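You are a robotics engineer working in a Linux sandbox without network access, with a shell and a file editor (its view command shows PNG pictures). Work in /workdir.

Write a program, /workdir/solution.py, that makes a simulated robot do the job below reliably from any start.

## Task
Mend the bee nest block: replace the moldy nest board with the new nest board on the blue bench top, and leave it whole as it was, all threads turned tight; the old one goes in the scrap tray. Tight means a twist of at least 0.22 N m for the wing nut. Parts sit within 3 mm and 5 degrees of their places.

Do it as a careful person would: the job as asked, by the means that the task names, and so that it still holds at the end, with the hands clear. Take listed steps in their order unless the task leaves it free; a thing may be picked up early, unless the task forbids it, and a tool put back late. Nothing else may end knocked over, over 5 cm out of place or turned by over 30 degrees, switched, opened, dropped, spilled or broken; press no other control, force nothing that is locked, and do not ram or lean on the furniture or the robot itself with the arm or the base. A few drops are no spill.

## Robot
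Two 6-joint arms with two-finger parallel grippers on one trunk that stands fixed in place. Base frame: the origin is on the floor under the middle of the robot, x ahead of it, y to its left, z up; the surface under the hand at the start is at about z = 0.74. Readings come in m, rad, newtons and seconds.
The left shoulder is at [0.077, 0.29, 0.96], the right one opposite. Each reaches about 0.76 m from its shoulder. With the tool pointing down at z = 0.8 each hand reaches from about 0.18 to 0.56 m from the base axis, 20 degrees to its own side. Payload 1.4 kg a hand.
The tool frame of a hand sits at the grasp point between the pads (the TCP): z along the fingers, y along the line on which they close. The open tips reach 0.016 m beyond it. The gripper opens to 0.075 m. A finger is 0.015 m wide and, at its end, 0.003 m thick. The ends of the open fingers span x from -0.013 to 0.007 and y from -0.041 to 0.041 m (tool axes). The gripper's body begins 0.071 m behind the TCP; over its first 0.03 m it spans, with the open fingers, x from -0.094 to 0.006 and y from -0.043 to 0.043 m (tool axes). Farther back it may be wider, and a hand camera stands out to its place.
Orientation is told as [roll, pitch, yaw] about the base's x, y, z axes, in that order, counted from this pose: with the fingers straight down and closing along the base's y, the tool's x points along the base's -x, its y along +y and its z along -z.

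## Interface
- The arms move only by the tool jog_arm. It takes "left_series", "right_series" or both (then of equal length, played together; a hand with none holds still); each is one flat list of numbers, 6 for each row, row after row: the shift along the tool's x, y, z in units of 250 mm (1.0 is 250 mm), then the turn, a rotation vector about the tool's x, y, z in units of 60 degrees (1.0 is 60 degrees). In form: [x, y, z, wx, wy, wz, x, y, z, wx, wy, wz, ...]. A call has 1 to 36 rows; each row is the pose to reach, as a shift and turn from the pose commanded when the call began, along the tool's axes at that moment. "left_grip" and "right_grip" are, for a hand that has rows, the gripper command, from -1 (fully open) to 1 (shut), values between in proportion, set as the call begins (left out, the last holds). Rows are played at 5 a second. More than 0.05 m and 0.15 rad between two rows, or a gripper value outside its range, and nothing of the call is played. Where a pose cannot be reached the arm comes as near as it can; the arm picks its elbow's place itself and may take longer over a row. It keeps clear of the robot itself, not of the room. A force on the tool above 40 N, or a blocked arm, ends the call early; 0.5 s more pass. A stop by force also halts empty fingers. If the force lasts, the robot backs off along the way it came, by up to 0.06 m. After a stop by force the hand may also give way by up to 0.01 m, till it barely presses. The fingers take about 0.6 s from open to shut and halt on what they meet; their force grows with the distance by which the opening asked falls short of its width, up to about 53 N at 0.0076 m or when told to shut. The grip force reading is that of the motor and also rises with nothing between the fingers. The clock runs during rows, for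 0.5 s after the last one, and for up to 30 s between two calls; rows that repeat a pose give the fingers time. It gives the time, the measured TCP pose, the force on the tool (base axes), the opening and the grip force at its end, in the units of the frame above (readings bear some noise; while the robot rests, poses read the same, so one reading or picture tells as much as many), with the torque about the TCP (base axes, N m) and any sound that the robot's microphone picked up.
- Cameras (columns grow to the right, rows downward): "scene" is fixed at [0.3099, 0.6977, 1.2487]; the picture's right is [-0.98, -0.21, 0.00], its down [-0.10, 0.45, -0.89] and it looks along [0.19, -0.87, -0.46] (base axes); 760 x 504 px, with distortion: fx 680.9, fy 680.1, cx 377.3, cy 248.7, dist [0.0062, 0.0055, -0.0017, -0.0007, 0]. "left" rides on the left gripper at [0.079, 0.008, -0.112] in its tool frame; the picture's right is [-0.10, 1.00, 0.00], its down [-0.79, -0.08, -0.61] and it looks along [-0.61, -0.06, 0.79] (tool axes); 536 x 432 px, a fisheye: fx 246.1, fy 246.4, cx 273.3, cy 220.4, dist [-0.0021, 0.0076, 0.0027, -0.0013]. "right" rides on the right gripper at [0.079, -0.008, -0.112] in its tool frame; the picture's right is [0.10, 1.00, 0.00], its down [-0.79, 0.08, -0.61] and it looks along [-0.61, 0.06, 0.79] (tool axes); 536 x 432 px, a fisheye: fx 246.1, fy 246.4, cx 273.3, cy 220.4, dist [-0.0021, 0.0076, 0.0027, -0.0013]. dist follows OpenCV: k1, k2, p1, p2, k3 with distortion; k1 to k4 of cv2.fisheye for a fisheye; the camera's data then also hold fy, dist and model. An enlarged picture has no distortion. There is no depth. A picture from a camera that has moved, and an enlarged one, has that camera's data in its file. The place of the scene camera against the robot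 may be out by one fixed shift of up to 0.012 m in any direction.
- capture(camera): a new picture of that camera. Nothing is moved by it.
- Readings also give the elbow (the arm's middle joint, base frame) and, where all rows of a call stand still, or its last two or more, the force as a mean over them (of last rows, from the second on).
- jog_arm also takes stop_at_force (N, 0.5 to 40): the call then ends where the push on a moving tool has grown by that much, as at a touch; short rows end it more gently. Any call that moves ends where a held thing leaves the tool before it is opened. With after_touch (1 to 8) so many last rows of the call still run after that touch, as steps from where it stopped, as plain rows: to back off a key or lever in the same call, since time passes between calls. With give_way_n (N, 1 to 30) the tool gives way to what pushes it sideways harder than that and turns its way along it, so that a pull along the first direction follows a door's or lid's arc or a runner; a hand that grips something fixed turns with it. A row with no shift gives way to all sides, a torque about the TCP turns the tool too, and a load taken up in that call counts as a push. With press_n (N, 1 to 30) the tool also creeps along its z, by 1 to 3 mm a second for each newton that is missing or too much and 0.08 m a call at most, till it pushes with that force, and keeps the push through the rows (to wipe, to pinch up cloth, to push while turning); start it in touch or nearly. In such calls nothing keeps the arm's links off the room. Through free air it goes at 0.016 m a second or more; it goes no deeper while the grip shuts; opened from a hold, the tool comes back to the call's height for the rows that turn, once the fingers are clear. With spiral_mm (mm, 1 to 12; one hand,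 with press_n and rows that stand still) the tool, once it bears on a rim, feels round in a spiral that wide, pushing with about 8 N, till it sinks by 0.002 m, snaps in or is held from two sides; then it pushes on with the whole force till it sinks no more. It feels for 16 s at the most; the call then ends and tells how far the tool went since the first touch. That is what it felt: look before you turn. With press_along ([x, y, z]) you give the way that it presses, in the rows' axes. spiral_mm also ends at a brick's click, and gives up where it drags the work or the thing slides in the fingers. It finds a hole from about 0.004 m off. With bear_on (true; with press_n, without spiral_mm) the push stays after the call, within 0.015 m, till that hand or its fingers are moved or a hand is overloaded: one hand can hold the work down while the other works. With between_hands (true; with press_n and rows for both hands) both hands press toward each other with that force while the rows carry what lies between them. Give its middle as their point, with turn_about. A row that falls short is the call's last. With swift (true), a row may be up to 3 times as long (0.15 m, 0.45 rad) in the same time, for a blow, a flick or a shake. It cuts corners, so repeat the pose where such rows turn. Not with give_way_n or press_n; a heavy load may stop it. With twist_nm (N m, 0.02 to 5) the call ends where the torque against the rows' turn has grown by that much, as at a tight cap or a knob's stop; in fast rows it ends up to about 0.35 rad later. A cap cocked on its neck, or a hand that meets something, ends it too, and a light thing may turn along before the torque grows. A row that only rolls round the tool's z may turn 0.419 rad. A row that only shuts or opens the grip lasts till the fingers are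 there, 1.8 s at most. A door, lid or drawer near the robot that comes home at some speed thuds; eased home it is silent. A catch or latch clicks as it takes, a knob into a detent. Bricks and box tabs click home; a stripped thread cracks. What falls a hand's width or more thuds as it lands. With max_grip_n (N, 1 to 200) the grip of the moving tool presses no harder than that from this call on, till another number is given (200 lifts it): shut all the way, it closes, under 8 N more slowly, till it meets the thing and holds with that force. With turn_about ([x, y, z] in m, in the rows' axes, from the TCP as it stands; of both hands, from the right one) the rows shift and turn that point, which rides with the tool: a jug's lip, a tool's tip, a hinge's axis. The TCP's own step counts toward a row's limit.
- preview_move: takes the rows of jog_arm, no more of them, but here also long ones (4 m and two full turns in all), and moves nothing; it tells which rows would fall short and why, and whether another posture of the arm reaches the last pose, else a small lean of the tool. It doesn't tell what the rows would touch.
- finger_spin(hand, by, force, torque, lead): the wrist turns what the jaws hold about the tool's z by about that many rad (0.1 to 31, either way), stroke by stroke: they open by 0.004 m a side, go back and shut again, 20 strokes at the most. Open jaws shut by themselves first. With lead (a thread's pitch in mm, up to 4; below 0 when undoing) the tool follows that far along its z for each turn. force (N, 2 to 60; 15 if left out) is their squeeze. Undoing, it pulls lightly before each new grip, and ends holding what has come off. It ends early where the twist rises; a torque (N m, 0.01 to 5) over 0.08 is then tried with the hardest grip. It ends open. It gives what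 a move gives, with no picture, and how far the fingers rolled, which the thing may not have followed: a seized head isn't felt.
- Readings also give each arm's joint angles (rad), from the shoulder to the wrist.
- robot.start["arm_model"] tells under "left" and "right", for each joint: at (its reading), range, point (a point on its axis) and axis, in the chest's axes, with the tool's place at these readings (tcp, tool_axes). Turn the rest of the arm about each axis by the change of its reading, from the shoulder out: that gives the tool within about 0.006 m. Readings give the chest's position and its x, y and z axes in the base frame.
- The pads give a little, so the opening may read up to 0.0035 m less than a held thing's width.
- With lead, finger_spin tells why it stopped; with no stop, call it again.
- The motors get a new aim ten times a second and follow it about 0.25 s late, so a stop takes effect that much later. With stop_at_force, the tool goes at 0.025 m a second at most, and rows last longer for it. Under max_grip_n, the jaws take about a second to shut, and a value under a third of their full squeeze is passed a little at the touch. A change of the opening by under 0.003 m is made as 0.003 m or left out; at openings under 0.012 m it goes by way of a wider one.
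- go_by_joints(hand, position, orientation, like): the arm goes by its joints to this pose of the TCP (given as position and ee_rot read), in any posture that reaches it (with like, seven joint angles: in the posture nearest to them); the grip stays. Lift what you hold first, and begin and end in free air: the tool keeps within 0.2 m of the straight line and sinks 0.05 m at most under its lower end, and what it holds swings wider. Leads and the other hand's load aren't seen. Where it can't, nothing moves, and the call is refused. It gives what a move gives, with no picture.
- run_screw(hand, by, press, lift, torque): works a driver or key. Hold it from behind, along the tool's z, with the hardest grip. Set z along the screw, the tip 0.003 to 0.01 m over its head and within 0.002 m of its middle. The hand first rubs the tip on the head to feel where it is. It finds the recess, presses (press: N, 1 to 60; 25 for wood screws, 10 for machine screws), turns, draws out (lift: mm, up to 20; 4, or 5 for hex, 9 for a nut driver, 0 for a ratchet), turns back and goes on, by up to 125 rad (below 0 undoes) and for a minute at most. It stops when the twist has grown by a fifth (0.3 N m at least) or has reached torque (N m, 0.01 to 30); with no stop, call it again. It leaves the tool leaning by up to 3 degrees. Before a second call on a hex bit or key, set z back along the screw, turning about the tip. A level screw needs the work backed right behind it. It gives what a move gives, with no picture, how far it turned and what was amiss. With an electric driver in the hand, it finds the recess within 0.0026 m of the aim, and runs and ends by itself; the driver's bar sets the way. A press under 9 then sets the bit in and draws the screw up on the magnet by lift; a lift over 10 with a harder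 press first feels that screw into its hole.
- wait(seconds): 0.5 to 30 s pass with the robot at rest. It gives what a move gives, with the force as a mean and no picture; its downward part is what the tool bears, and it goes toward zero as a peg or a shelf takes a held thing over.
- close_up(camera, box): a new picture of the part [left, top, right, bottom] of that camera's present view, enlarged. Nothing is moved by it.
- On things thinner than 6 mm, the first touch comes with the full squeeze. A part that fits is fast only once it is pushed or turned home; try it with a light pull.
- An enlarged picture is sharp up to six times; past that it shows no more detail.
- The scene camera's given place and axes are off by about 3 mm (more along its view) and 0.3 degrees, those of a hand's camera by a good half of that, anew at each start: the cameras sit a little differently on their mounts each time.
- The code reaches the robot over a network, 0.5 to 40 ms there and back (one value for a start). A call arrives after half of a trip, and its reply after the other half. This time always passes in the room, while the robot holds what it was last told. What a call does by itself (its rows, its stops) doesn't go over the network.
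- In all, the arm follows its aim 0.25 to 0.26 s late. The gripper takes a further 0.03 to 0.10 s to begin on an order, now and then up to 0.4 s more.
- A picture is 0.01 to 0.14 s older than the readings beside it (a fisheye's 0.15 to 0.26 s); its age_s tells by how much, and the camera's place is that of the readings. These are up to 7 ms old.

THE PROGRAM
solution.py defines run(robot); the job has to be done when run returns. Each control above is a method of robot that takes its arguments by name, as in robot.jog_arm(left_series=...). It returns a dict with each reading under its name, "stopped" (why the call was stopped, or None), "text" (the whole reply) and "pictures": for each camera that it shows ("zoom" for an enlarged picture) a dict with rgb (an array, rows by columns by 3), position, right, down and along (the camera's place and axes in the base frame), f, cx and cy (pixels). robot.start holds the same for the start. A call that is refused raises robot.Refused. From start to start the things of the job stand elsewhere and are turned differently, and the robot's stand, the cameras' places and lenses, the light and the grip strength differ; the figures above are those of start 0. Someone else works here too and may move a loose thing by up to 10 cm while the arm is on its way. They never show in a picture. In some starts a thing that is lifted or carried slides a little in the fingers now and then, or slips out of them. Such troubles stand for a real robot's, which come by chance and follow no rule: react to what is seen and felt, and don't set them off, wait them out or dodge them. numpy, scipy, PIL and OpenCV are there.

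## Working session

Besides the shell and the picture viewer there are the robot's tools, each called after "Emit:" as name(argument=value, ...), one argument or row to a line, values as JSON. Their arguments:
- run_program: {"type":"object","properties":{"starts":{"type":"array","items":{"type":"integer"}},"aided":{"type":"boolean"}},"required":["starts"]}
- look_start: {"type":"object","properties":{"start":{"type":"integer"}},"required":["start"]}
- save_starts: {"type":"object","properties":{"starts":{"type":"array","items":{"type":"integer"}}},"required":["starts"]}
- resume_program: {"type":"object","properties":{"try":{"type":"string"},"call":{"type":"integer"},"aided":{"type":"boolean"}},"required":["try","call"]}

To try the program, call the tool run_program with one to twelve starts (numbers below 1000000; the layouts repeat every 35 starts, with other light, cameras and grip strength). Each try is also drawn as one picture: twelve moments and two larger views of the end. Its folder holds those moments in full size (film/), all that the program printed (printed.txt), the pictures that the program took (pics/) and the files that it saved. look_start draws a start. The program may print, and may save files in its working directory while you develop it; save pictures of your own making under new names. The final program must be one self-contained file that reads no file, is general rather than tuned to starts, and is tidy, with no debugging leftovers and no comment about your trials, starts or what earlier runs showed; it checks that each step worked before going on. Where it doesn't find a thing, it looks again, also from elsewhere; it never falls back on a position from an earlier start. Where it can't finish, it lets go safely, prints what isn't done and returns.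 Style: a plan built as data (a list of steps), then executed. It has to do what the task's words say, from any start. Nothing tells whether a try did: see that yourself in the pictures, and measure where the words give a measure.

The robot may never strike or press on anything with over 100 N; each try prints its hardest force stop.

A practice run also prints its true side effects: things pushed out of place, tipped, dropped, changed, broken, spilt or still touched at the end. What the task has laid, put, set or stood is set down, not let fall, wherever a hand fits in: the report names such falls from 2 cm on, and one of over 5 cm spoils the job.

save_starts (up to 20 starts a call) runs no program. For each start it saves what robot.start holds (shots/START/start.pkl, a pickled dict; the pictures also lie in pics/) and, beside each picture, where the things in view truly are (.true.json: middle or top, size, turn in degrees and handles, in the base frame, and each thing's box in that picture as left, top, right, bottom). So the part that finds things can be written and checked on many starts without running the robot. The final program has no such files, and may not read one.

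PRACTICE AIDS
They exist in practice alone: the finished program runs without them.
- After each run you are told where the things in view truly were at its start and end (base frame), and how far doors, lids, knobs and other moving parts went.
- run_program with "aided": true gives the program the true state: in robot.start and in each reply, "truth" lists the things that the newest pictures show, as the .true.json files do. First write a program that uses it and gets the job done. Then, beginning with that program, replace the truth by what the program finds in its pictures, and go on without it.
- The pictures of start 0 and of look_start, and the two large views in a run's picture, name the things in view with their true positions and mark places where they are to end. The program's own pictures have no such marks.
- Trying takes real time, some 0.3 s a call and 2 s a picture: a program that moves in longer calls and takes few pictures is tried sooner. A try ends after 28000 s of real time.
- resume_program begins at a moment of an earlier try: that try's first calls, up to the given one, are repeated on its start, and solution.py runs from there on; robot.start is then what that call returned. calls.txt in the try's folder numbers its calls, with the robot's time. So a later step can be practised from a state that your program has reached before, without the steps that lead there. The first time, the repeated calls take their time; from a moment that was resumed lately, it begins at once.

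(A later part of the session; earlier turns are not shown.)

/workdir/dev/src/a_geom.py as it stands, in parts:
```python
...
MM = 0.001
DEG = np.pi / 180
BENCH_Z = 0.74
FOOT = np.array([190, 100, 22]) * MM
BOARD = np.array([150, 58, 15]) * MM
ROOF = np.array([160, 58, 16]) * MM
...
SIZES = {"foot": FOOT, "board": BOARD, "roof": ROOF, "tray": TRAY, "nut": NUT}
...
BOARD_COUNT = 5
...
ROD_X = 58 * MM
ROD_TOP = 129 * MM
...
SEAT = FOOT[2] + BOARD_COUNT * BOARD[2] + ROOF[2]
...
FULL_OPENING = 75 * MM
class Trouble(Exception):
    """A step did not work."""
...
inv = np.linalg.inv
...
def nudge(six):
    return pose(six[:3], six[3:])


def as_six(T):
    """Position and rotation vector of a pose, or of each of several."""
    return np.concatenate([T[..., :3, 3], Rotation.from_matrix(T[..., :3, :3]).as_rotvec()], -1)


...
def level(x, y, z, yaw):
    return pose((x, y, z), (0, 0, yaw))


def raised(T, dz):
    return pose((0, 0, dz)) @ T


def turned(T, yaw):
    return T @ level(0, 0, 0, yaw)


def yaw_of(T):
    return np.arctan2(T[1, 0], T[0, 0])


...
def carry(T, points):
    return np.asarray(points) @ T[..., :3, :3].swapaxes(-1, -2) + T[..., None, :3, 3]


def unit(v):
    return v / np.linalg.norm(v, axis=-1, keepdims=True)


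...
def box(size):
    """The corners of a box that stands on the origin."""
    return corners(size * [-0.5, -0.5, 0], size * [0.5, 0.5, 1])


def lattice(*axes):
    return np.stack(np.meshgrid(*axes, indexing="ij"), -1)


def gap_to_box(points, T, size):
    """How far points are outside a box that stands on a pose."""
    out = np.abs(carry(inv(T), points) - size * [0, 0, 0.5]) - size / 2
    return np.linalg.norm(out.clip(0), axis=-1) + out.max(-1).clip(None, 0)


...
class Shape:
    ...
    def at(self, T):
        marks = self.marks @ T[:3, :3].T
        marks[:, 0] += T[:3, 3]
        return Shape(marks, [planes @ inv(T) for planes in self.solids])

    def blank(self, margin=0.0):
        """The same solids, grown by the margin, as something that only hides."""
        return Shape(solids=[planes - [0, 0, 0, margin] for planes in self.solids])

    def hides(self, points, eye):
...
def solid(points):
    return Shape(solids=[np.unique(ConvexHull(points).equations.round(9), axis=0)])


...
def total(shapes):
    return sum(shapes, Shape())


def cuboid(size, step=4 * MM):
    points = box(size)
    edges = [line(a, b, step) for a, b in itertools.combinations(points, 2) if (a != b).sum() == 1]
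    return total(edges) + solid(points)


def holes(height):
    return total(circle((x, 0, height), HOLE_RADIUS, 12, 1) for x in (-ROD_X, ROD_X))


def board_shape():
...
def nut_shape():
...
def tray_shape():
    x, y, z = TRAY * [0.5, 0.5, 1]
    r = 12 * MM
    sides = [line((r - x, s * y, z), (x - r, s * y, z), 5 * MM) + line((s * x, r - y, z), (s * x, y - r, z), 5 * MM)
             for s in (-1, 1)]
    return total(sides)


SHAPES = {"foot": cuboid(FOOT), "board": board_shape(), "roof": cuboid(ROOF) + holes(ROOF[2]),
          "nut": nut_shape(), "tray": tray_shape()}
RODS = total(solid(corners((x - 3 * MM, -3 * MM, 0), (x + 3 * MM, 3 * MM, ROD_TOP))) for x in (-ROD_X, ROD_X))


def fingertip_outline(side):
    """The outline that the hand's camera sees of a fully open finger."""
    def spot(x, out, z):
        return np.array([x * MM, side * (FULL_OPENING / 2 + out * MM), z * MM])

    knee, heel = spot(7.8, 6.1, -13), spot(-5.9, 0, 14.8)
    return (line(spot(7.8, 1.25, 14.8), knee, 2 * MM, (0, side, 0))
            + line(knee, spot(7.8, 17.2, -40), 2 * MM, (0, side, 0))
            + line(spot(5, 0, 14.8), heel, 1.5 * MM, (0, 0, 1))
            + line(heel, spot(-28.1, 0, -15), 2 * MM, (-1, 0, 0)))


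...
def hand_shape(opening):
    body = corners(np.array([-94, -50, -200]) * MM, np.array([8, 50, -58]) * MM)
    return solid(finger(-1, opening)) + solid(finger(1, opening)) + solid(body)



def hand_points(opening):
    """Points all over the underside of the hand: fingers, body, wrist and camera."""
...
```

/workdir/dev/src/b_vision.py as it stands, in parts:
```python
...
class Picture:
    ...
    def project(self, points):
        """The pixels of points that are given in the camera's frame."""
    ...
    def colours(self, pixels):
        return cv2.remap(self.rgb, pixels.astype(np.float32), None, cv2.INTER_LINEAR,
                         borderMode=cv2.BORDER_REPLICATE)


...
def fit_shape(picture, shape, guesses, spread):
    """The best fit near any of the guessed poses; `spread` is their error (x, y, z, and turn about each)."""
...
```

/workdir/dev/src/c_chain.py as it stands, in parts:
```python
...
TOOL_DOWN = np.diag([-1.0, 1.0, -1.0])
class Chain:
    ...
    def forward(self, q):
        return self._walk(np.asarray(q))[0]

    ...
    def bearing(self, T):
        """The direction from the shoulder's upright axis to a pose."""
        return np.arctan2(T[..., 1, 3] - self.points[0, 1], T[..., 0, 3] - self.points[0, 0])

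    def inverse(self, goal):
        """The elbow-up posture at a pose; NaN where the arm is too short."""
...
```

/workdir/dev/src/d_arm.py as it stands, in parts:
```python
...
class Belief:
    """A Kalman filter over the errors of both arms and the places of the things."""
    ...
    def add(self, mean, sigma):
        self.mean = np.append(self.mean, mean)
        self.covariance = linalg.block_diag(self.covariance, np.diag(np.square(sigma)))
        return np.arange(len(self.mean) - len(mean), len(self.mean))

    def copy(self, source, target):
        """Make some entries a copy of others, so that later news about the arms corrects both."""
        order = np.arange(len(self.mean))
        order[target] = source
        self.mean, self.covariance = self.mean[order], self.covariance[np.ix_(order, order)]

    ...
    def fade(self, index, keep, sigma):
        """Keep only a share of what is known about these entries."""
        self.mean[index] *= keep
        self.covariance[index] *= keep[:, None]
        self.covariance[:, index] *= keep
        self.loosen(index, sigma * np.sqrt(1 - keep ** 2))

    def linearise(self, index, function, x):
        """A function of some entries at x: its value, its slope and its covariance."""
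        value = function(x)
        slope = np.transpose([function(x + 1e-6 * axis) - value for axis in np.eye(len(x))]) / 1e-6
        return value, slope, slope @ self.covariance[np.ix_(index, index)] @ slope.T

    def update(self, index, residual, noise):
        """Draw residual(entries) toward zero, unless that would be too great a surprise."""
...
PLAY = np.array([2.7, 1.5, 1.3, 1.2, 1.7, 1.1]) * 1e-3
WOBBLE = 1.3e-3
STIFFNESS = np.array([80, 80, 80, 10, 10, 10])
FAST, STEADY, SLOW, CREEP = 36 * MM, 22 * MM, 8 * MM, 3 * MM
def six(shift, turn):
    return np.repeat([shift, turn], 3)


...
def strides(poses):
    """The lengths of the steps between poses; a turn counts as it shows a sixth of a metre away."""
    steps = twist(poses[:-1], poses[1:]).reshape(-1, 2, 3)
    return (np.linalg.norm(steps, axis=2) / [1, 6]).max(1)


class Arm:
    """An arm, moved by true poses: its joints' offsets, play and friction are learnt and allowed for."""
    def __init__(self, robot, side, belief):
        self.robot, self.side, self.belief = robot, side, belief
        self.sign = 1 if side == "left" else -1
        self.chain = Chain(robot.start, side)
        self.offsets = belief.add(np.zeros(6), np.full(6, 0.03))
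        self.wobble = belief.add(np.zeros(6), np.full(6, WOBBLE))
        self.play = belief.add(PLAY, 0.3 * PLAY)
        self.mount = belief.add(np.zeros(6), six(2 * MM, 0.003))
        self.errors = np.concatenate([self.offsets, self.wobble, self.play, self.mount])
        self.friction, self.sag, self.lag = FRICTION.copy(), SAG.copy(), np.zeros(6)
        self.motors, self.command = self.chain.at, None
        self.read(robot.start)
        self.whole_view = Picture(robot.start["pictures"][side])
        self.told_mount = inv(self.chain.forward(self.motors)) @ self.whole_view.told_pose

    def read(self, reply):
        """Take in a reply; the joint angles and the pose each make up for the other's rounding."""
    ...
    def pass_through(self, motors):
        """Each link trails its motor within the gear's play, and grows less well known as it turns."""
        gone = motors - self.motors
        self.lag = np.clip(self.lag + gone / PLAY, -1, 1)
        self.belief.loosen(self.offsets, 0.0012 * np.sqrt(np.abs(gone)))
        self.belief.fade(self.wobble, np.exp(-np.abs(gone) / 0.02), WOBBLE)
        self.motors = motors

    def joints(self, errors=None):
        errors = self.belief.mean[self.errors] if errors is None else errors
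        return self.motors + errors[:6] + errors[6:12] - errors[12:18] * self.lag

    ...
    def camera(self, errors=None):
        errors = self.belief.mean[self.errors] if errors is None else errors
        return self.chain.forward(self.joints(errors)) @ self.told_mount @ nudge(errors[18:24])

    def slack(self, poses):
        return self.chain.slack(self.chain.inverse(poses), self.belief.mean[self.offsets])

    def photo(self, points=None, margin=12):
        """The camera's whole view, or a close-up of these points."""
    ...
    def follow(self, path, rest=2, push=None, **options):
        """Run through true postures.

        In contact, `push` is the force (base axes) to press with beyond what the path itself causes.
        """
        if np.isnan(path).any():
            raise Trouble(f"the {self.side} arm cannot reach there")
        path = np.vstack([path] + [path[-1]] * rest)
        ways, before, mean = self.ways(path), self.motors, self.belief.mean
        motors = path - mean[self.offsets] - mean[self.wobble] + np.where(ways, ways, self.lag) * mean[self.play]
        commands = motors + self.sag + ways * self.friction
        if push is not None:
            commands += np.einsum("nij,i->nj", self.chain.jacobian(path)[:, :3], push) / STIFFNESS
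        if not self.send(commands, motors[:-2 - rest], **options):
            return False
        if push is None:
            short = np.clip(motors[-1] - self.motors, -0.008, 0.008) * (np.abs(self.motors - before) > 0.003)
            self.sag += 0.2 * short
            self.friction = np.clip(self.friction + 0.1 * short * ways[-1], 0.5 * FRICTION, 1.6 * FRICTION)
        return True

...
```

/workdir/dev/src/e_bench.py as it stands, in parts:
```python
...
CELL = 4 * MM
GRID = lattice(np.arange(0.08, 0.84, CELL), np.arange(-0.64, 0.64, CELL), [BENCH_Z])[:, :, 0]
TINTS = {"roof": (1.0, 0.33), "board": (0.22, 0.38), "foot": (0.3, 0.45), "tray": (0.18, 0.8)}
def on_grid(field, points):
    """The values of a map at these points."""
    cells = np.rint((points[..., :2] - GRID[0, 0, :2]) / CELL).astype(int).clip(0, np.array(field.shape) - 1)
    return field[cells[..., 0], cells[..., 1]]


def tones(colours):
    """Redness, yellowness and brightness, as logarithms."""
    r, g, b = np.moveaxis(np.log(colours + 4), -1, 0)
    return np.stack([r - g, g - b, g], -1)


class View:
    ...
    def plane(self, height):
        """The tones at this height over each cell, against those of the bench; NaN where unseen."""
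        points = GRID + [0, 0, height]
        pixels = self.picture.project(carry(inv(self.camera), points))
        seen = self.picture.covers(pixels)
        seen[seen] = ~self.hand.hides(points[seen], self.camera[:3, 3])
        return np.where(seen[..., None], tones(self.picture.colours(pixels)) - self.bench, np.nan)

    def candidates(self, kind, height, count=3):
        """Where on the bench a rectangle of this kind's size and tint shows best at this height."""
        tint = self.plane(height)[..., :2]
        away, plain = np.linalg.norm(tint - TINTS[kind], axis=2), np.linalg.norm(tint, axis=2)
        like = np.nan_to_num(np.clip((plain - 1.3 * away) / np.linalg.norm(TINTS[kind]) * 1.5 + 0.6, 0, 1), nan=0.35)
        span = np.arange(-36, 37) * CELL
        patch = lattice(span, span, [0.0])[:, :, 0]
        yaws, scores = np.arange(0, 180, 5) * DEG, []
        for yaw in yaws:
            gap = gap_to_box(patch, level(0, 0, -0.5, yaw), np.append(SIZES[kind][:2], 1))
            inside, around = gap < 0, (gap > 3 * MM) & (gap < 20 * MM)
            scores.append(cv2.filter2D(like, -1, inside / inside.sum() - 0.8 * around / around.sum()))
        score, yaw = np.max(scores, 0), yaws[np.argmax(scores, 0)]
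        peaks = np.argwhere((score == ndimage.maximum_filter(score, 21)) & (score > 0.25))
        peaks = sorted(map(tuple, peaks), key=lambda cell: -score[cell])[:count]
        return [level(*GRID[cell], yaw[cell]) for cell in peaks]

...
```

View /workdir/dev/v.png

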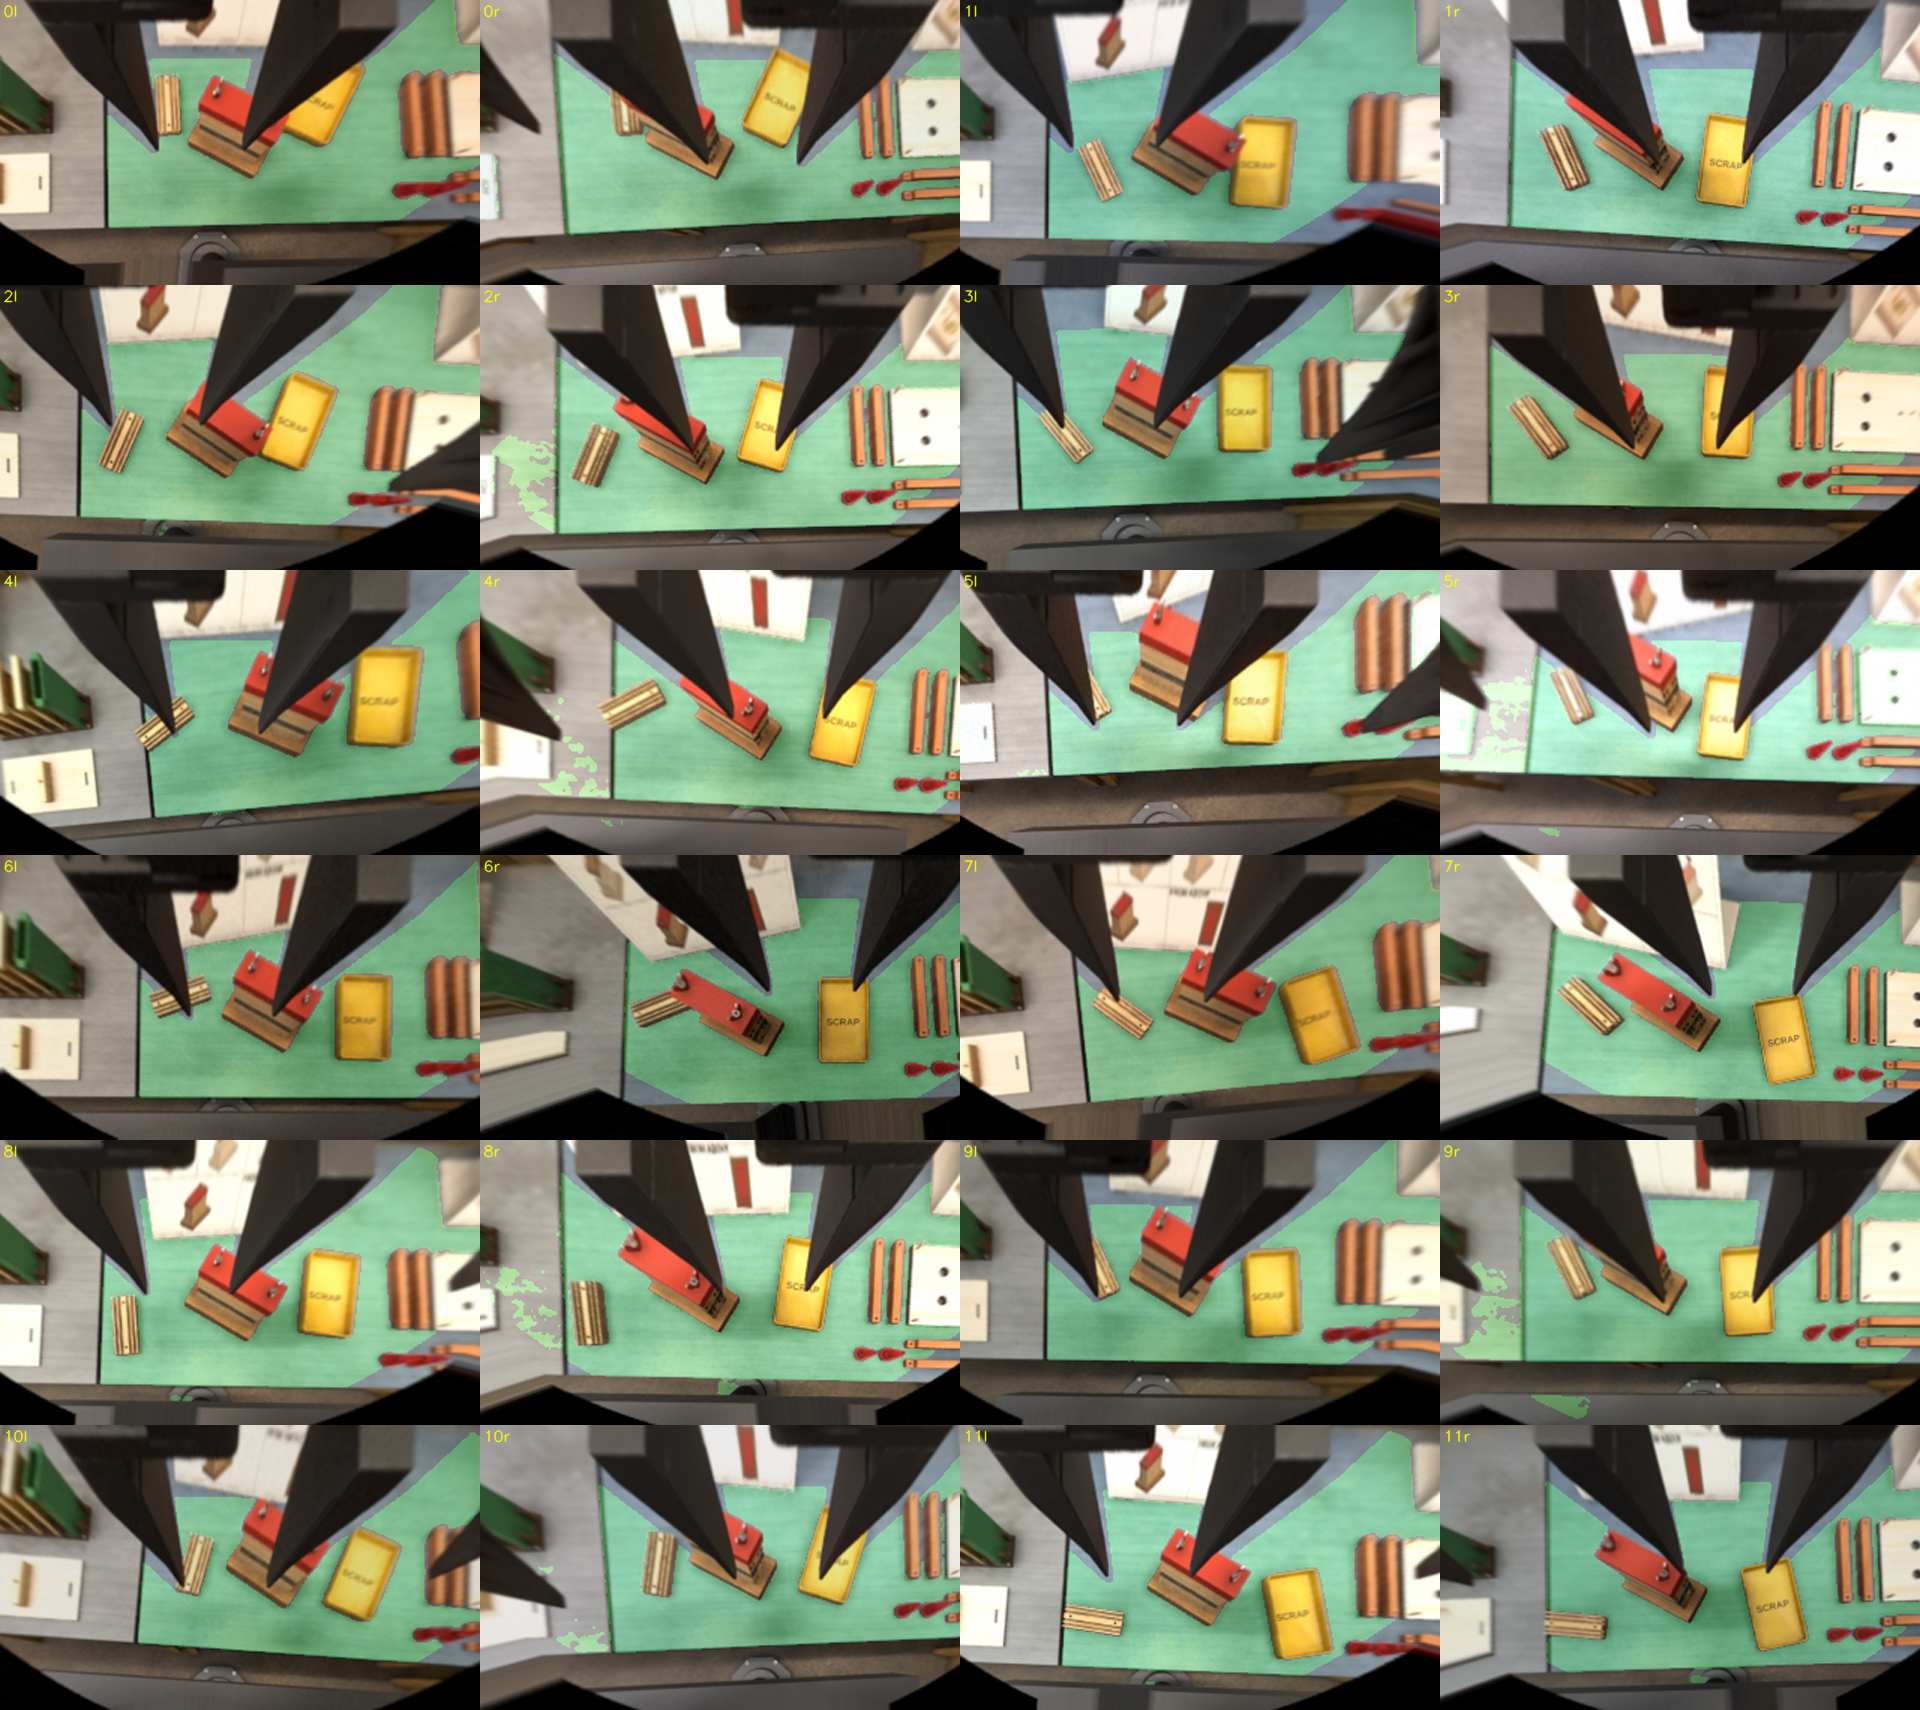

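```bash
cd /workdir; for s in 1 8; do grep -E '^(7|8|9|10|11|12|13) w .* up|^lift|^held|^down|^[0-9]+ w .* z ' runs/011_start$s/printed.txt | cut -c1-150 | head -24 | awk 'NR<=12 || NR>=20'; done
```

```text
7 w 0.0120 up 0.5 err [-1.7  1.1 -0.3 -1.8 -2.9  8. ] F [-0.1  0.6 -1.7] T -0.05 None
8 w 0.0120 up 0.0 err [-0.4  1.8  0.  -5.3 -2.3  9.1] F [-2.   0.2 -2.6] T -0.06 None
9 w 0.0120 up 0.9 err [ -1.2   3.1  -0.7 -11.4   1.5   6.2] F [ 0.2 -0.3 -4.4] T -0.06 None
10 w 0.0120 up 0.6 err [ -1.2   3.6  -0.4 -13.5  -2.2   4.2] F [ 0.6 -0.5 -2.9] T -0.04 None
11 w 0.0120 up -0.1 err [  0.5   4.8   0.1 -17.9   2.    1.6] F [-2.6  0.1 -4.5] T -0.07 None
12 w 0.0120 up 5.4 err [-1.5  2.9 -5.3 -7.5  2.7  4.5] F [-0.5  0.4 -1. ] T -0.02 None
lift 0.003906723851218779
held q 0.5080419307709104 [  -0.4   -0.4   -0.    10.7  -14.6 -308.4] [ 0.9  0.2  0.9 12.4 10.4  5.5] vs rod [  -0.6   -3.5   21.8   12.6  -16.8 -301.
down 14.643361213371398 [ 1.6 -0.2 10. ]
0 w 0.0115 z 6.5 T 0.05 [0.03, -0.19, 0.05] None
1 w 0.0120 z 4.5 T 0.08 [-0.03, -0.03, 0.08] None
2 w 0.0120 z 3.7 T 0.05 [-0.04, -0.03, 0.05] None
10 w 0.0120 z -0.1 T 0.07 [-0.01, -0.08, 0.07] None
11 w 0.0120 z -1.0 T 0.06 [0.04, -0.03, 0.06] None
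12 w 0.0120 z -0.1 T 0.08 [-0.01, 0.0, 0.08] None
13 w 0.0120 z 0.3 T 0.01 [-0.03, 0.01, -0.03] stopped in row 12 (left hand): the torque grew by the amount asked; the commanded pose is now the measur
7 w 0.0118 up -0.6 err [-0.9  2.7  0.8 -7.7 -3.1 15.6] F [-1.8  1.1 -0.2] T -0.08 None
8 w 0.0118 up -0.4 err [ 0.   1.2  0.5 -2.2 -1.2 13.6] F [-2.6  0.5 -0.8] T -0.06 None
9 w 0.0118 up 2.5 err [-1.   3.  -2.3 -8.2 -3.1 10.9] F [-2.7  0.7 -5.2] T -0.04 None
10 w 0.0118 up 0.8 err [  0.    3.3  -0.9 -12.4   3.4   5.1] F [-3.5  0.8 -4.7] T -0.05 None
11 w 0.0118 up 0.1 err [  1.2   4.3  -0.3 -15.2   2.3  12.9] F [-2.2  0.5 -3.7] T -0.06 None
12 w 0.0118 up 5.4 err [-1.1  0.6 -5.3 -2.2  4.7  6.7] F [-0.2  0.  -1.1] T -0.07 None
lift 0.00227330245365032
held q 0.6355632343707475 [   0.1   -0.1   -1.5   12.   -15.4 -348.4] [ 1.   0.3  1.1 12.4 10.3  5.9] vs rod [  -0.1   -1.6   20.    12.5  -12.6 -469.
down 16.372096177751594 [ 1.8  0.1 10.4]
0 w 0.0115 z 16.0 T 0.05 [-0.01, 0.05, 0.05] None
1 w 0.0118 z 4.2 T 0.04 [-0.04, 0.0, 0.04] None
2 w 0.0118 z 4.3 T 0.06 [-0.07, -0.02, 0.06] None
10 w 0.0118 z 2.4 T 0.06 [-0.03, -0.02, 0.06] None
11 w 0.0118 z 0.5 T 0.06 [-0.02, -0.04, 0.06] None
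12 w 0.0118 z -0.6 T 0.08 [-0.09, 0.01, 0.08] None
13 w 0.0118 z -1.2 T -0.03 [0.01, 0.0, -0.01] stopped in row 16 (left hand): the torque grew by the amount asked; the commanded pose is now the measur
```

```bash
cd /workdir; python3 - <<'E'
s=open('dev/src/d_arm.py').read()
s=s.replace('''WOBBLE = 1.3e-3
''','''BEND, WOBBLE = 2.5e-3, 1.3e-3
''')
s=s.replace('''        self.wobble = belief.add(np.zeros(6), np.full(6, WOBBLE))
''','''        self.bend = belief.add(np.zeros(6), np.full(6, BEND))
        self.wobble = belief.add(np.zeros(6), np.full(6, WOBBLE))
''').replace('[self.offsets, self.wobble, self.play, self.mount]','[self.offsets, self.bend, self.wobble, self.play, self.mount]')
s=s.replace('''        self.belief.loosen(self.offsets, 0.0012 * np.sqrt(np.abs(gone)))
''','''        self.belief.fade(self.bend, np.exp(-np.abs(gone) / 0.8), BEND)
''')
s=s.replace('''        return self.motors + errors[:6] + errors[6:12] - errors[12:18] * self.lag''','''        offsets, bend, wobble, play, _ = errors.reshape(5, 6)
        return self.motors + offsets + bend + wobble - play * self.lag''').replace('nudge(errors[18:24])','nudge(errors[-6:])')
s=s.replace('''        ways, before, mean = self.ways(path), self.motors, self.belief.mean
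        motors = path - mean[self.offsets] - mean[self.wobble] + np.where(ways, ways, self.lag) * mean[self.play]
''','''        ways, before = self.ways(path), self.motors
        motors = before + path - self.joints() + (ways - self.lag) * np.abs(ways) * self.belief.mean[self.play]
''')
open('dev/src/d_arm.py','w').write(s)
s=open('dev/src/a_geom.py').read()
a=s.index('SHAPES = {'); b=s.index('def fingertip_outline')
s=s[:a]+'''RODS = total(solid(corners((x - 3 * MM, -3 * MM, 0), (x + 3 * MM, 3 * MM, ROD_TOP))) for x in (-ROD_X, ROD_X))
SHAPES = {"foot": cuboid(FOOT) + RODS, "board": board_shape(), "roof": cuboid(ROOF) + holes(ROOF[2]),
          "nut": nut_shape(), "tray": tray_shape()}
BULK = {**SHAPES, "board": solid(box(BOARD))}


'''+s[b:]
open('dev/src/a_geom.py','w').write(s)
s=open('dev/src/e_bench.py').read()
old=s[s.index('        tint = self.plane(height)'):s.index('        span = np.arange(-36')]
s=s.replace(old,'''        away = np.linalg.norm(self.plane(height)[..., :2] - TINTS[kind], axis=2) / np.linalg.norm(TINTS[kind])
        like = np.nan_to_num(np.clip((0.75 - away) / 0.35, 0, 1), nan=0.35)
''')
s+='''

class Map:
    """Where the bench is bare, and how high whatever else stands on it can be."""

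    STOREY = 20 * MM

    def __init__(self, views, things):
        self.bare = np.zeros(GRID.shape[:2], bool)
        filled = np.ones(GRID.shape[:2] + (16,), bool)
        for thing in things:
            self.bare |= gap_to_box(GRID, level(*thing.pose()[:2, 3], 0, yaw_of(thing.pose())),
                                    np.append(thing.size[:2], 1)) < 10 * MM
        known = total(solid(thing.corners()) for thing in things).blank(8 * MM)
        for view in views:
            eye, bare = view.camera[:3, 3], view.bare()
            self.bare |= bare
            explained = bare | known.hides(GRID.reshape(-1, 3), eye).reshape(bare.shape)
            for k in range(12):
                behind = eye + (GRID - eye) / (1 - k * self.STOREY / (eye[2] - BENCH_Z))
                filled[..., k] &= ~on_grid(explained, behind)
        regions, _ = ndimage.label(ndimage.binary_opening(self.bare, iterations=2))
        self.bare = regions == np.bincount(regions.ravel())[1:].argmax() + 1
        filled &= np.cumsum(self.bare, axis=0)[..., None] > 0
        filled = ndimage.binary_opening(np.logical_and.accumulate(filled, axis=2), np.ones((3, 3, 1)))
        self.room = ndimage.distance_transform_edt(self.bare) * CELL
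        spacing = (CELL, CELL, self.STOREY)
        self.gaps = (ndimage.distance_transform_edt(~filled, spacing) - ndimage.distance_transform_edt(filled, spacing))

    def gap(self, points):
        """How far points are from whatever else stands on the bench."""
        storey = (points[..., 2] - BENCH_Z) / self.STOREY - 0.5
        cells = [*np.moveaxis((points[..., :2] - GRID[0, 0, :2]) / CELL, -1, 0), storey]
        return ndimage.map_coordinates(self.gaps, cells, order=1, mode="nearest") + (storey - 15).clip(0) * self.STOREY
'''
open('dev/src/e_bench.py','w').write(s)
E
cat > dev/src/f_scene.py <<'E'


# ---------------------------------------------------------------- the things, and looking at them

QUALITY = {"foot": 0.35, "board": 0.42, "roof": 0.4, "tray": 0.4, "nut": 0.35}
WIDE = np.array([10 * MM, 10 * MM, 8 * MM, 0.04, 0.04, 0.08])


class Place:
    """Where on the bench something stands: x, y and yaw, as entries of the belief."""

    def __init__(self, belief, T):
        self.belief = belief
        self.index = belief.add([*T[:2, 3], yaw_of(T)], np.zeros(3))

    def pose(self, entries=None):
        x, y, yaw = self.belief.mean[self.index] if entries is None else entries
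        return level(x, y, BENCH_Z, yaw)

    def loosen(self, doubt):
        self.belief.loosen(self.index, [doubt, doubt, 10 * doubt])


class Thing:
    """A thing at an offset from its base, which is a place or the arm that holds it.

    `seat` is its pose in the whole block; `missing` tells that it is not where it was last known to be.
    """

    def __init__(self, name, kind, seat=None):
        self.name, self.kind, self.size, self.seat = name, kind, SIZES[kind], seat
        self.base, self.offset, self.missing = None, np.eye(4), True

    def pose(self):
        return self.base.pose() @ self.offset

    def corners(self):
        return carry(self.pose(), box(self.size))

    def attach(self, base, offset):
        self.base, self.offset, self.missing = base, offset, False


class Scene:
    """The things of the job, and what the hands' cameras tell of them."""

    def __init__(self, robot):
        self.belief = Belief()
        self.arms = [Arm(robot, side, self.belief) for side in ("left", "right")]
        self.foot = Thing("the block", "foot", np.eye(4))
        self.layers = [Thing(f"nest board {k + 1}", "board", level(0, 0, FOOT[2] + k * BOARD[2], 0))
                       for k in range(BOARD_COUNT)]
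        self.layers.append(Thing("the roof", "roof", level(0, 0, SEAT - ROOF[2], 0)))
        self.nuts = [Thing(f"wing nut {k + 1}", "nut", level(x, 0, SEAT, 90 * DEG))
                     for k, x in enumerate((ROD_X, -ROD_X))]
        self.new, self.tray = Thing("the new nest board", "board"), Thing("the scrap tray", "tray")
        self.things = [self.foot, *self.layers, *self.nuts, self.new, self.tray]
        self.map = None

    @property
    def block(self):
        return self.foot.base

    def known(self):
        return [thing for thing in self.things if not thing.missing]

    def stack(self):
        """The layers that are on the rods, from the bottom up."""
        layers = [thing for thing in self.known() if thing.base is self.block and thing.kind in ("board", "roof")]
        return sorted(layers, key=lambda layer: layer.offset[2, 3])

    def put(self, thing, T):
        """Note that a thing stands by itself at a pose."""
        thing.attach(Place(self.belief, T), level(0, 0, T[2, 3] - BENCH_Z, 0))

    def fit(self, arm, thing, T, spread, picture=None, turns=(0,)):
        """A thing's pose in the camera's frame, from about T; None if the picture does not show it there."""
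        members, shape, size = [thing], SHAPES[thing.kind], thing.size
        if thing is self.foot:
            stack = self.stack() if self.block else self.layers
            members, size = [thing, *stack], np.append(FOOT[:2], ROD_TOP)
            shape += cuboid(BOARD * [1, 1, len(stack) - 1]).at(pose((0, 0, FOOT[2])))
            shape += SHAPES[stack[-1].kind].at(stack[-1].seat)
        others = [BULK[other.kind].at(other.pose()) for other in self.known() if other not in members]
        cover = total(others).blank(0.4 * MM) + hand_shape(arm.opening).at(arm.pose()).blank(0.8 * MM)
        picture = picture or arm.photo(carry(T, box(size + [2 * spread[0], 2 * spread[1], 0])))
        guesses = [turned(T, turn) for turn in turns]
        fits = [fit_shape(picture, shape + cover.at(inv(G)), [inv(arm.camera()) @ G], spread) for G in guesses]
        best = max(filter(None, fits), key=lambda fit: fit.quality, default=None)
        return best if best and best.quality > QUALITY[thing.kind] else None

    def learn(self, arm, thing, fit):
        """Correct a standing thing's place, and the arm's errors, by a fit; False if the two disagree."""
        floor = np.array([0.3, 0.3, 5, 100, 100, 30]) * MM if thing.kind == "nut" else six(0.25 * MM, 0.001)
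        seen = inv(fit.pose)
        if np.cos(yaw_of(arm.camera() @ fit.pose) - yaw_of(thing.pose())) < 0:
            seen = level(0, 0, 0, np.pi) @ seen
        return self.belief.update(
            np.append(arm.errors, thing.base.index),
            lambda x: as_six(seen @ inv(arm.camera(x[:-3])) @ thing.base.pose(x[-3:]) @ thing.offset),
            2 * fit.covariance + np.diag(floor ** 2))

    def locate(self, arm, thing, doubt, picture=None):
        """Look for a standing thing near its known place, from which it may have moved by `doubt`."""
        thing.base.loosen(doubt)
        index, expected = np.append(arm.errors, thing.base.index), inv(thing.pose()) @ arm.camera()
        _, _, covariance = self.belief.linearise(
            index, lambda x: as_six(expected @ inv(arm.camera(x[:-3])) @ thing.base.pose(x[-3:]) @ thing.offset),
            self.belief.mean[index])
        spread = np.minimum(np.sqrt(np.diag(covariance)) + six(0.6 * MM, 0.002), WIDE)
        if thing.kind == "nut":
            spread[5] = 0.25
        fit = self.fit(arm, thing, thing.pose(), spread, picture)
        return fit is not None and self.learn(arm, thing, fit)

    def look(self, arm, thing, doubt=1 * MM, picture=None):
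        if not (self.locate(arm, thing, doubt, picture) or self.locate(arm, thing, 6 * MM)):
            thing.missing = True
            raise Trouble(f"{thing.name} is not where it was")

    def spot(self, arm, thing, view):
        """Look for a standing thing all over a view."""
        top = (self.stack() if self.block else self.layers)[-1] if thing is self.foot else thing
        height = top.size[2] + (top.seat[2, 3] if thing is self.foot else 0)
        for T in view.candidates(top.kind, height, 4):
            taken = [other for other in self.known() if other.kind != "tray" and other.base is not thing.base]
            if any(gap_to_box(T[None, :3, 3], other.pose(), other.size) < 20 * MM for other in taken):
                continue
            fit = self.fit(arm, thing, T, WIDE)
            if fit is None:
                continue
            if thing.base is None or (thing.missing and thing is not self.foot):
                self.put(thing, T)
                thing.base.loosen(50 * MM)
            if not self.learn(arm, thing, fit):
                thing.base.loosen(50 * MM)
                if not self.learn(arm, thing, fit):
                    continue
            thing.missing = False
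            return True
        return False

    def gauge_held(self, part, picture=None):
        """Measure how a part sits in the fingers."""
        arm = part.base
        if abs(arm.opening - part.size[1]) > 5 * MM:
            part.missing = True
            raise Trouble(f"{part.name} is not in the fingers")
        close = np.array([2.5 * MM, 0.6 * MM, 2 * MM, 0.012, 0.04, 0.15 if part.kind == "nut" else 0.01])
        fit = (self.fit(arm, part, part.pose(), close, picture)
               or self.fit(arm, part, part.pose(), close * [4, 1, 3, 1, 5, 2]))
        if fit is None:
            raise Trouble(f"cannot make out {part.name} in the fingers")
        part.offset = inv(arm.pose()) @ arm.camera() @ fit.pose

    def gauge_nut(self, arm, nut, search=False):
        """Measure the block, and the turn and the height of a nut on its rod."""
        picture = arm.photo(carry(nut.pose(), corners((-0.04, -0.04, -0.005), (0.04, 0.04, 0.02))))
        self.look(arm, self.foot, picture=picture)
        spread = np.array([0.5 * MM, 0.5 * MM, 1.5 * MM, 0.003, 0.003, 0.15])
        fit = None if search else self.fit(arm, nut, nut.pose(), spread, picture)
        if fit is None or fit.quality < 0.5:
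            fit = self.fit(arm, nut, nut.pose(), spread, picture, np.arange(0, 180, 20) * DEG)
        if fit is None:
            raise Trouble(f"cannot make out {nut.name} on its rod")
        found = inv(self.block.pose()) @ arm.camera() @ fit.pose
        nut.offset = level(nut.seat[0, 3], 0, found[2, 3], yaw_of(found))

    def shades(self, arm):
        """How bright the side of each nest board in the block is."""
        picture = arm.photo(carry(self.block.pose(), box(np.append(ROOF[:2], SEAT))))
        side = np.sign((inv(self.block.pose()) @ arm.camera())[1, 3])
        face = lattice(np.linspace(-0.06, 0.06, 30), [side * BOARD[1] / 2], np.linspace(4, 11, 4) * MM).reshape(-1, 3)
        pixels = [picture.project(carry(inv(arm.camera()) @ board.pose(), face)) for board in self.layers[:-1]]
        return np.median(tones(picture.colours(np.array(pixels))).sum(2), axis=1)

    def clearance(self, points, ignore=None):
        """How far points are from all that stands on the bench, but for what stands at one place."""
        gaps = [np.full(points.shape[:-1], 1.0) if self.map is None else self.map.gap(points)]
        gaps += [np.linalg.norm(points[..., :2] - arm.chain.points[0, :2], axis=-1) - 0.07 for arm in self.arms]
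        for thing in self.known():
            if isinstance(thing.base, Place) and thing.base is not ignore:
                gaps.append(gap_to_box(points, thing.pose(), thing.size))
                if thing is self.foot:
                    gaps.append(gap_to_box(points, thing.pose(), np.array([2 * ROD_X + 8 * MM, 20 * MM, ROD_TOP])))
        return np.min(gaps, 0)
E
cat > dev/src/g_plan.py <<'E'


# ---------------------------------------------------------------- choosing grasps, places and paths

PINCH = 12 * MM
PINCH_HEIGHT = 8 * MM
SWEEP = 98 * DEG


def hand_over(T, lean=0.0, back=0.0):
    """The tool's pose with the fingers pinching at T, `back` of it toward the camera, and leaning that way."""
    return T @ pose((-back, 0, 0), (0, -lean, 0)) @ pose(turn=TOOL_DOWN) @ pose((0, 0, -PINCH))


def grasps_of(kind):
    """Poses of the tool in a part's frame, what each costs, and which let the camera see the rods' foot."""
    if kind == "nut":
        ways = lattice([0, np.pi], np.array([6, 10, 14, 20]) * DEG, [0]).reshape(-1, 3)
    else:
        ways = lattice([0, np.pi], np.array([0, 8, 16, 24]) * DEG, np.array([0, 15, 30, 42]) * MM).reshape(-1, 3)
    _, lean, back = ways.T
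    tools = np.array([hand_over(level(0, 0, PINCH_HEIGHT, flip), *way) for flip, *way in ways])
    costs = 0.6 * np.abs(lean - 9 * DEG) + (kind != "nut") * 5 * np.abs(back - 18 * MM)
    return tools, costs, (kind == "nut") | (back >= 0.1 * lean - 14 * MM) & (back >= 0.17 * (lean - 8 * DEG))


def footprint(size):
    return lattice(np.linspace(-0.5, 0.5, 7), np.linspace(-0.5, 0.5, 4), [0]).reshape(-1, 3) * size


class Planner(Scene):
    """A merit of 1 means ample reach and room, one of 0 that there is none left."""

    def headroom(self, T, place):
        """How far a part or the fingertips rise from a pose to be clear of the place where it is."""
        return np.maximum(BENCH_Z + ROD_TOP + 16 * MM - T[..., 2, 3], 45 * MM) if place is self.block else 40 * MM

    def merit(self, poses, grasps, place=None):
        """The merit of holding a part, for each arm, grasp and pose; `place` is what it rests on."""
        above = poses.copy()
        above[:, 2, 3] += self.headroom(poses, place)
        tools = np.array([poses, above])[:, None] @ grasps[:, None]
        reach = np.array([arm.slack(tools).min(0) for arm in self.arms]) / 0.15
        hand = hand_points(FULL_OPENING)
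        gap, worth = np.full(reach.shape[1:], -1.0), (reach > 0).any(0)
        points = carry(tools[0][worth], hand)
        over_bench = points[..., 2] - BENCH_Z + np.where(hand[:, 2] > -20 * MM, 15 * MM, -5 * MM)
        gap[worth] = np.minimum(self.clearance(points, place), over_bench).min(-1)
        return np.minimum(reach, gap / (15 * MM)).clip(-1, 1)

    def ways_to_hold(self, part, threading=False):
        """The grasps of a part where it is now, with the merit and the cost of each for each arm."""
        if part.base in self.arms:
            return inv(part.offset)[None], np.where([[arm is part.base] for arm in self.arms], 1.0, -9.0), np.zeros(1)
        grasps, costs, sighted = grasps_of(part.kind)
        merit = self.merit(part.pose()[None], grasps, part.base)[..., 0]
        keep = (merit > 0).any(0) & (sighted | (not threading))
        return grasps[keep], merit[:, keep], costs[keep]

    def best_transfer(self, part, targets, place, arms=None):
        """The merit, arm, grasp and target of the best way to take a part to one of the targets."""
        grasps, at_source, costs = self.ways_to_hold(part, place is self.block)
        if not len(grasps):
            return -1, None, None, None
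        merit = np.minimum(at_source[..., None], self.merit(targets, grasps, place))
        merit[[arm not in (arms or self.arms) for arm in self.arms]] = -9
        a, g, t = np.unravel_index((merit - costs[:, None] - 0.002 * np.arange(len(targets))).argmax(), merit.shape)
        return merit[a, g, t], self.arms[a], grasps[g], targets[t]

    def free_spots(self, part, near, margin):
        """Poses on the bare bench with a margin round the part, the nearest ones first."""
        cells = GRID[::5, ::5][self.map.room[::5, ::5] > part.size[1] / 2 + margin / 2]
        spots = np.array([level(*cell, yaw) for cell in cells for yaw in np.arange(0, 180, 20) * DEG])
        spots = spots[on_grid(self.map.room, carry(spots, footprint(part.size))).min(1) > margin / 2]
        place = part.base if isinstance(part.base, Place) and part.base is not self.block else None
        spots = spots[self.clearance(carry(spots, footprint(part.size) + [0, 0, 8 * MM]), place).min(1) > margin]
        return spots[np.argsort(np.linalg.norm(spots[:, :2, 3] - near[:2, 3], axis=1), kind="stable")]

    def best_spot(self, part, onward=None, place=None, arms=None):
        """Like best_transfer, to a free spot from which the part can go on to one of the `onward` poses."""
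        grasps, at_source, costs = self.ways_to_hold(part)
        best = (-1, None, None, None)
        if onward is not None:
            later, later_costs, sighted = grasps_of(part.kind)
            at_end = self.merit(onward, later, place).max(2) - 9 * (~sighted & (place is self.block))
            at_end[[arm not in (arms or self.arms) for arm in self.arms]] = -9
        for margin, worth in ((32 * MM, 1.0), (20 * MM, 0.6)) if len(grasps) else ():
            spots = self.free_spots(part, part.pose(), margin)
            for first in range(0, len(spots), 60):
                some = spots[first:first + 60]
                score = np.minimum(at_source[..., None], self.merit(some, grasps)) - costs[:, None]
                if onward is not None and score.max() > best[0]:
                    back = np.minimum(at_end[..., None], self.merit(some, later)) - later_costs[:, None]
                    score = np.minimum(score, back.max((0, 1))) + 0.05 * score
                a, g, t = np.unravel_index(score.argmax(), score.shape)
                value = min(score[a, g, t], worth) - 0.5 * np.linalg.norm(some[t, :2, 3] - part.pose()[:2, 3])
                if value > best[0] and score[a, g, t] > -0.1:
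                    best = (value, self.arms[a], grasps[g], some[t])
                if best[0] > min(worth, at_source.max()) - 0.5 * np.linalg.norm(some[-1, :2, 3] - part.pose()[:2, 3]) - 0.1:
                    break
        if best[1] is None:
            raise Trouble(f"there is no free spot within reach for {part.name}")
        return best

    def best_wrench(self, rod):
        """The merit, arm, grasp and middle heading for turning a nut that sits at this pose."""
        grasps, costs, _ = (ways[:4] for ways in grasps_of("nut"))
        choices = []
        for arm in self.arms:
            middle = arm.chain.bearing(rod)
            poses = np.array([level(*rod[:3, 3] + [0, 0, rise], middle + turn)
                              for turn in np.linspace(-SWEEP, SWEEP, 7) for rise in (0, 30 * MM)])
            merits = (arm.slack(poses @ grasps[:, None]).min(1) / 0.15).clip(-1, 1.5)
            choices += [(merit - cost, arm, grasp, middle) for merit, cost, grasp in zip(merits, costs, grasps)]
        return max(choices, key=lambda choice: choice[0])

    def work_merit(self, T):
        """How well the arms could work on the block if it stood at a pose."""
        nuts = min(self.best_wrench(T @ nut.seat)[0] for nut in self.nuts)
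        if nuts < 0:
            return nuts
        grasps, costs, sighted = grasps_of("board")
        seats = np.array([T @ self.new.seat, turned(T @ self.new.seat, np.pi)])[:1]
        boards = self.merit(seats, grasps, self.block)[..., 0] - costs
        return min(nuts, boards[:, sighted].max() + 0.1, boards.max(1).min() + 0.5)

    def best_work_pose(self):
        """The pose nearest to the block's own, with a free way to it, at which it is well within reach."""
        here = self.block.pose()
        shifts = lattice(np.arange(-14, 5), np.arange(-10, 11), [0]).reshape(-1, 3) * 10 * MM
        best = (self.work_merit(here), here)
        for shift in shifts[np.argsort(np.linalg.norm(shifts, axis=1), kind="stable")][1:]:
            if best[0] > 0.8:
                break
            way = np.array([pose(shift * share) @ here for share in (0.5, 1)])
            points = carry(way, footprint(FOOT) + [0, 0, 8 * MM])
            if on_grid(self.map.room, points).min() > 8 * MM and self.clearance(points, self.block).min() > 22 * MM:
                best = max(best, (self.work_merit(way[1]) - 0.001, way[1]), key=lambda choice: choice[0])
        return best[1]

    def aloft(self, arm, T, height):
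        """The posture at or above a height over a pose, drawn in toward the shoulder as far as need be."""
        T = raised(T, max(height - T[2, 3], 0))
        inward = unit((arm.chain.points[0] - T[:3, 3]) * [1, 1, 0])
        poses = np.array([pose(inward * step) @ T for step in np.arange(20) * 10 * MM])
        return arm.chain.inverse(poses[(arm.slack(poses) > 0.03).argmax()])

    def best_trail(self, arm, goal):
        """Postures that lead to a pose, as low as is clear of everything."""
        start, end = arm.joints(), arm.chain.inverse(goal)
        if arm.slack(goal) < -0.08:
            raise Trouble(f"the {arm.side} arm cannot reach there")
        points = hand_points(arm.opening)
        for thing in self.known():
            if thing.base is arm:
                points = np.vstack([points, carry(thing.offset, footprint(thing.size))])
        best = (-np.inf, None)
        for height in (None, 0.81, 0.85, 0.89, 0.92, 0.95, 0.98):
            stops = [start, *(self.aloft(arm, T, height) for T in (arm.pose(), goal) if height), end]
            if np.isnan(stops).any():
                continue
            trail = np.vstack([np.linspace(a, b, 25) for a, b in zip(stops, stops[1:])])
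            tools = arm.chain.forward(trail)
            swept = carry(tools, points)
            gap = np.minimum(self.clearance(swept), swept[..., 2] - BENCH_Z).min(1)
            gone = np.append(0, np.cumsum(strides(tools)))
            wanted = np.minimum(gap[0] + 0.15 * gone, gap[-1] + 0.15 * (gone[-1] - gone)).clip(None, 25 * MM)
            best = max(best, ((gap - wanted).min(), trail), key=lambda choice: choice[0])
            if best[0] > -3 * MM:
                break
        return best[1]
E
```

```text
(no output)
```

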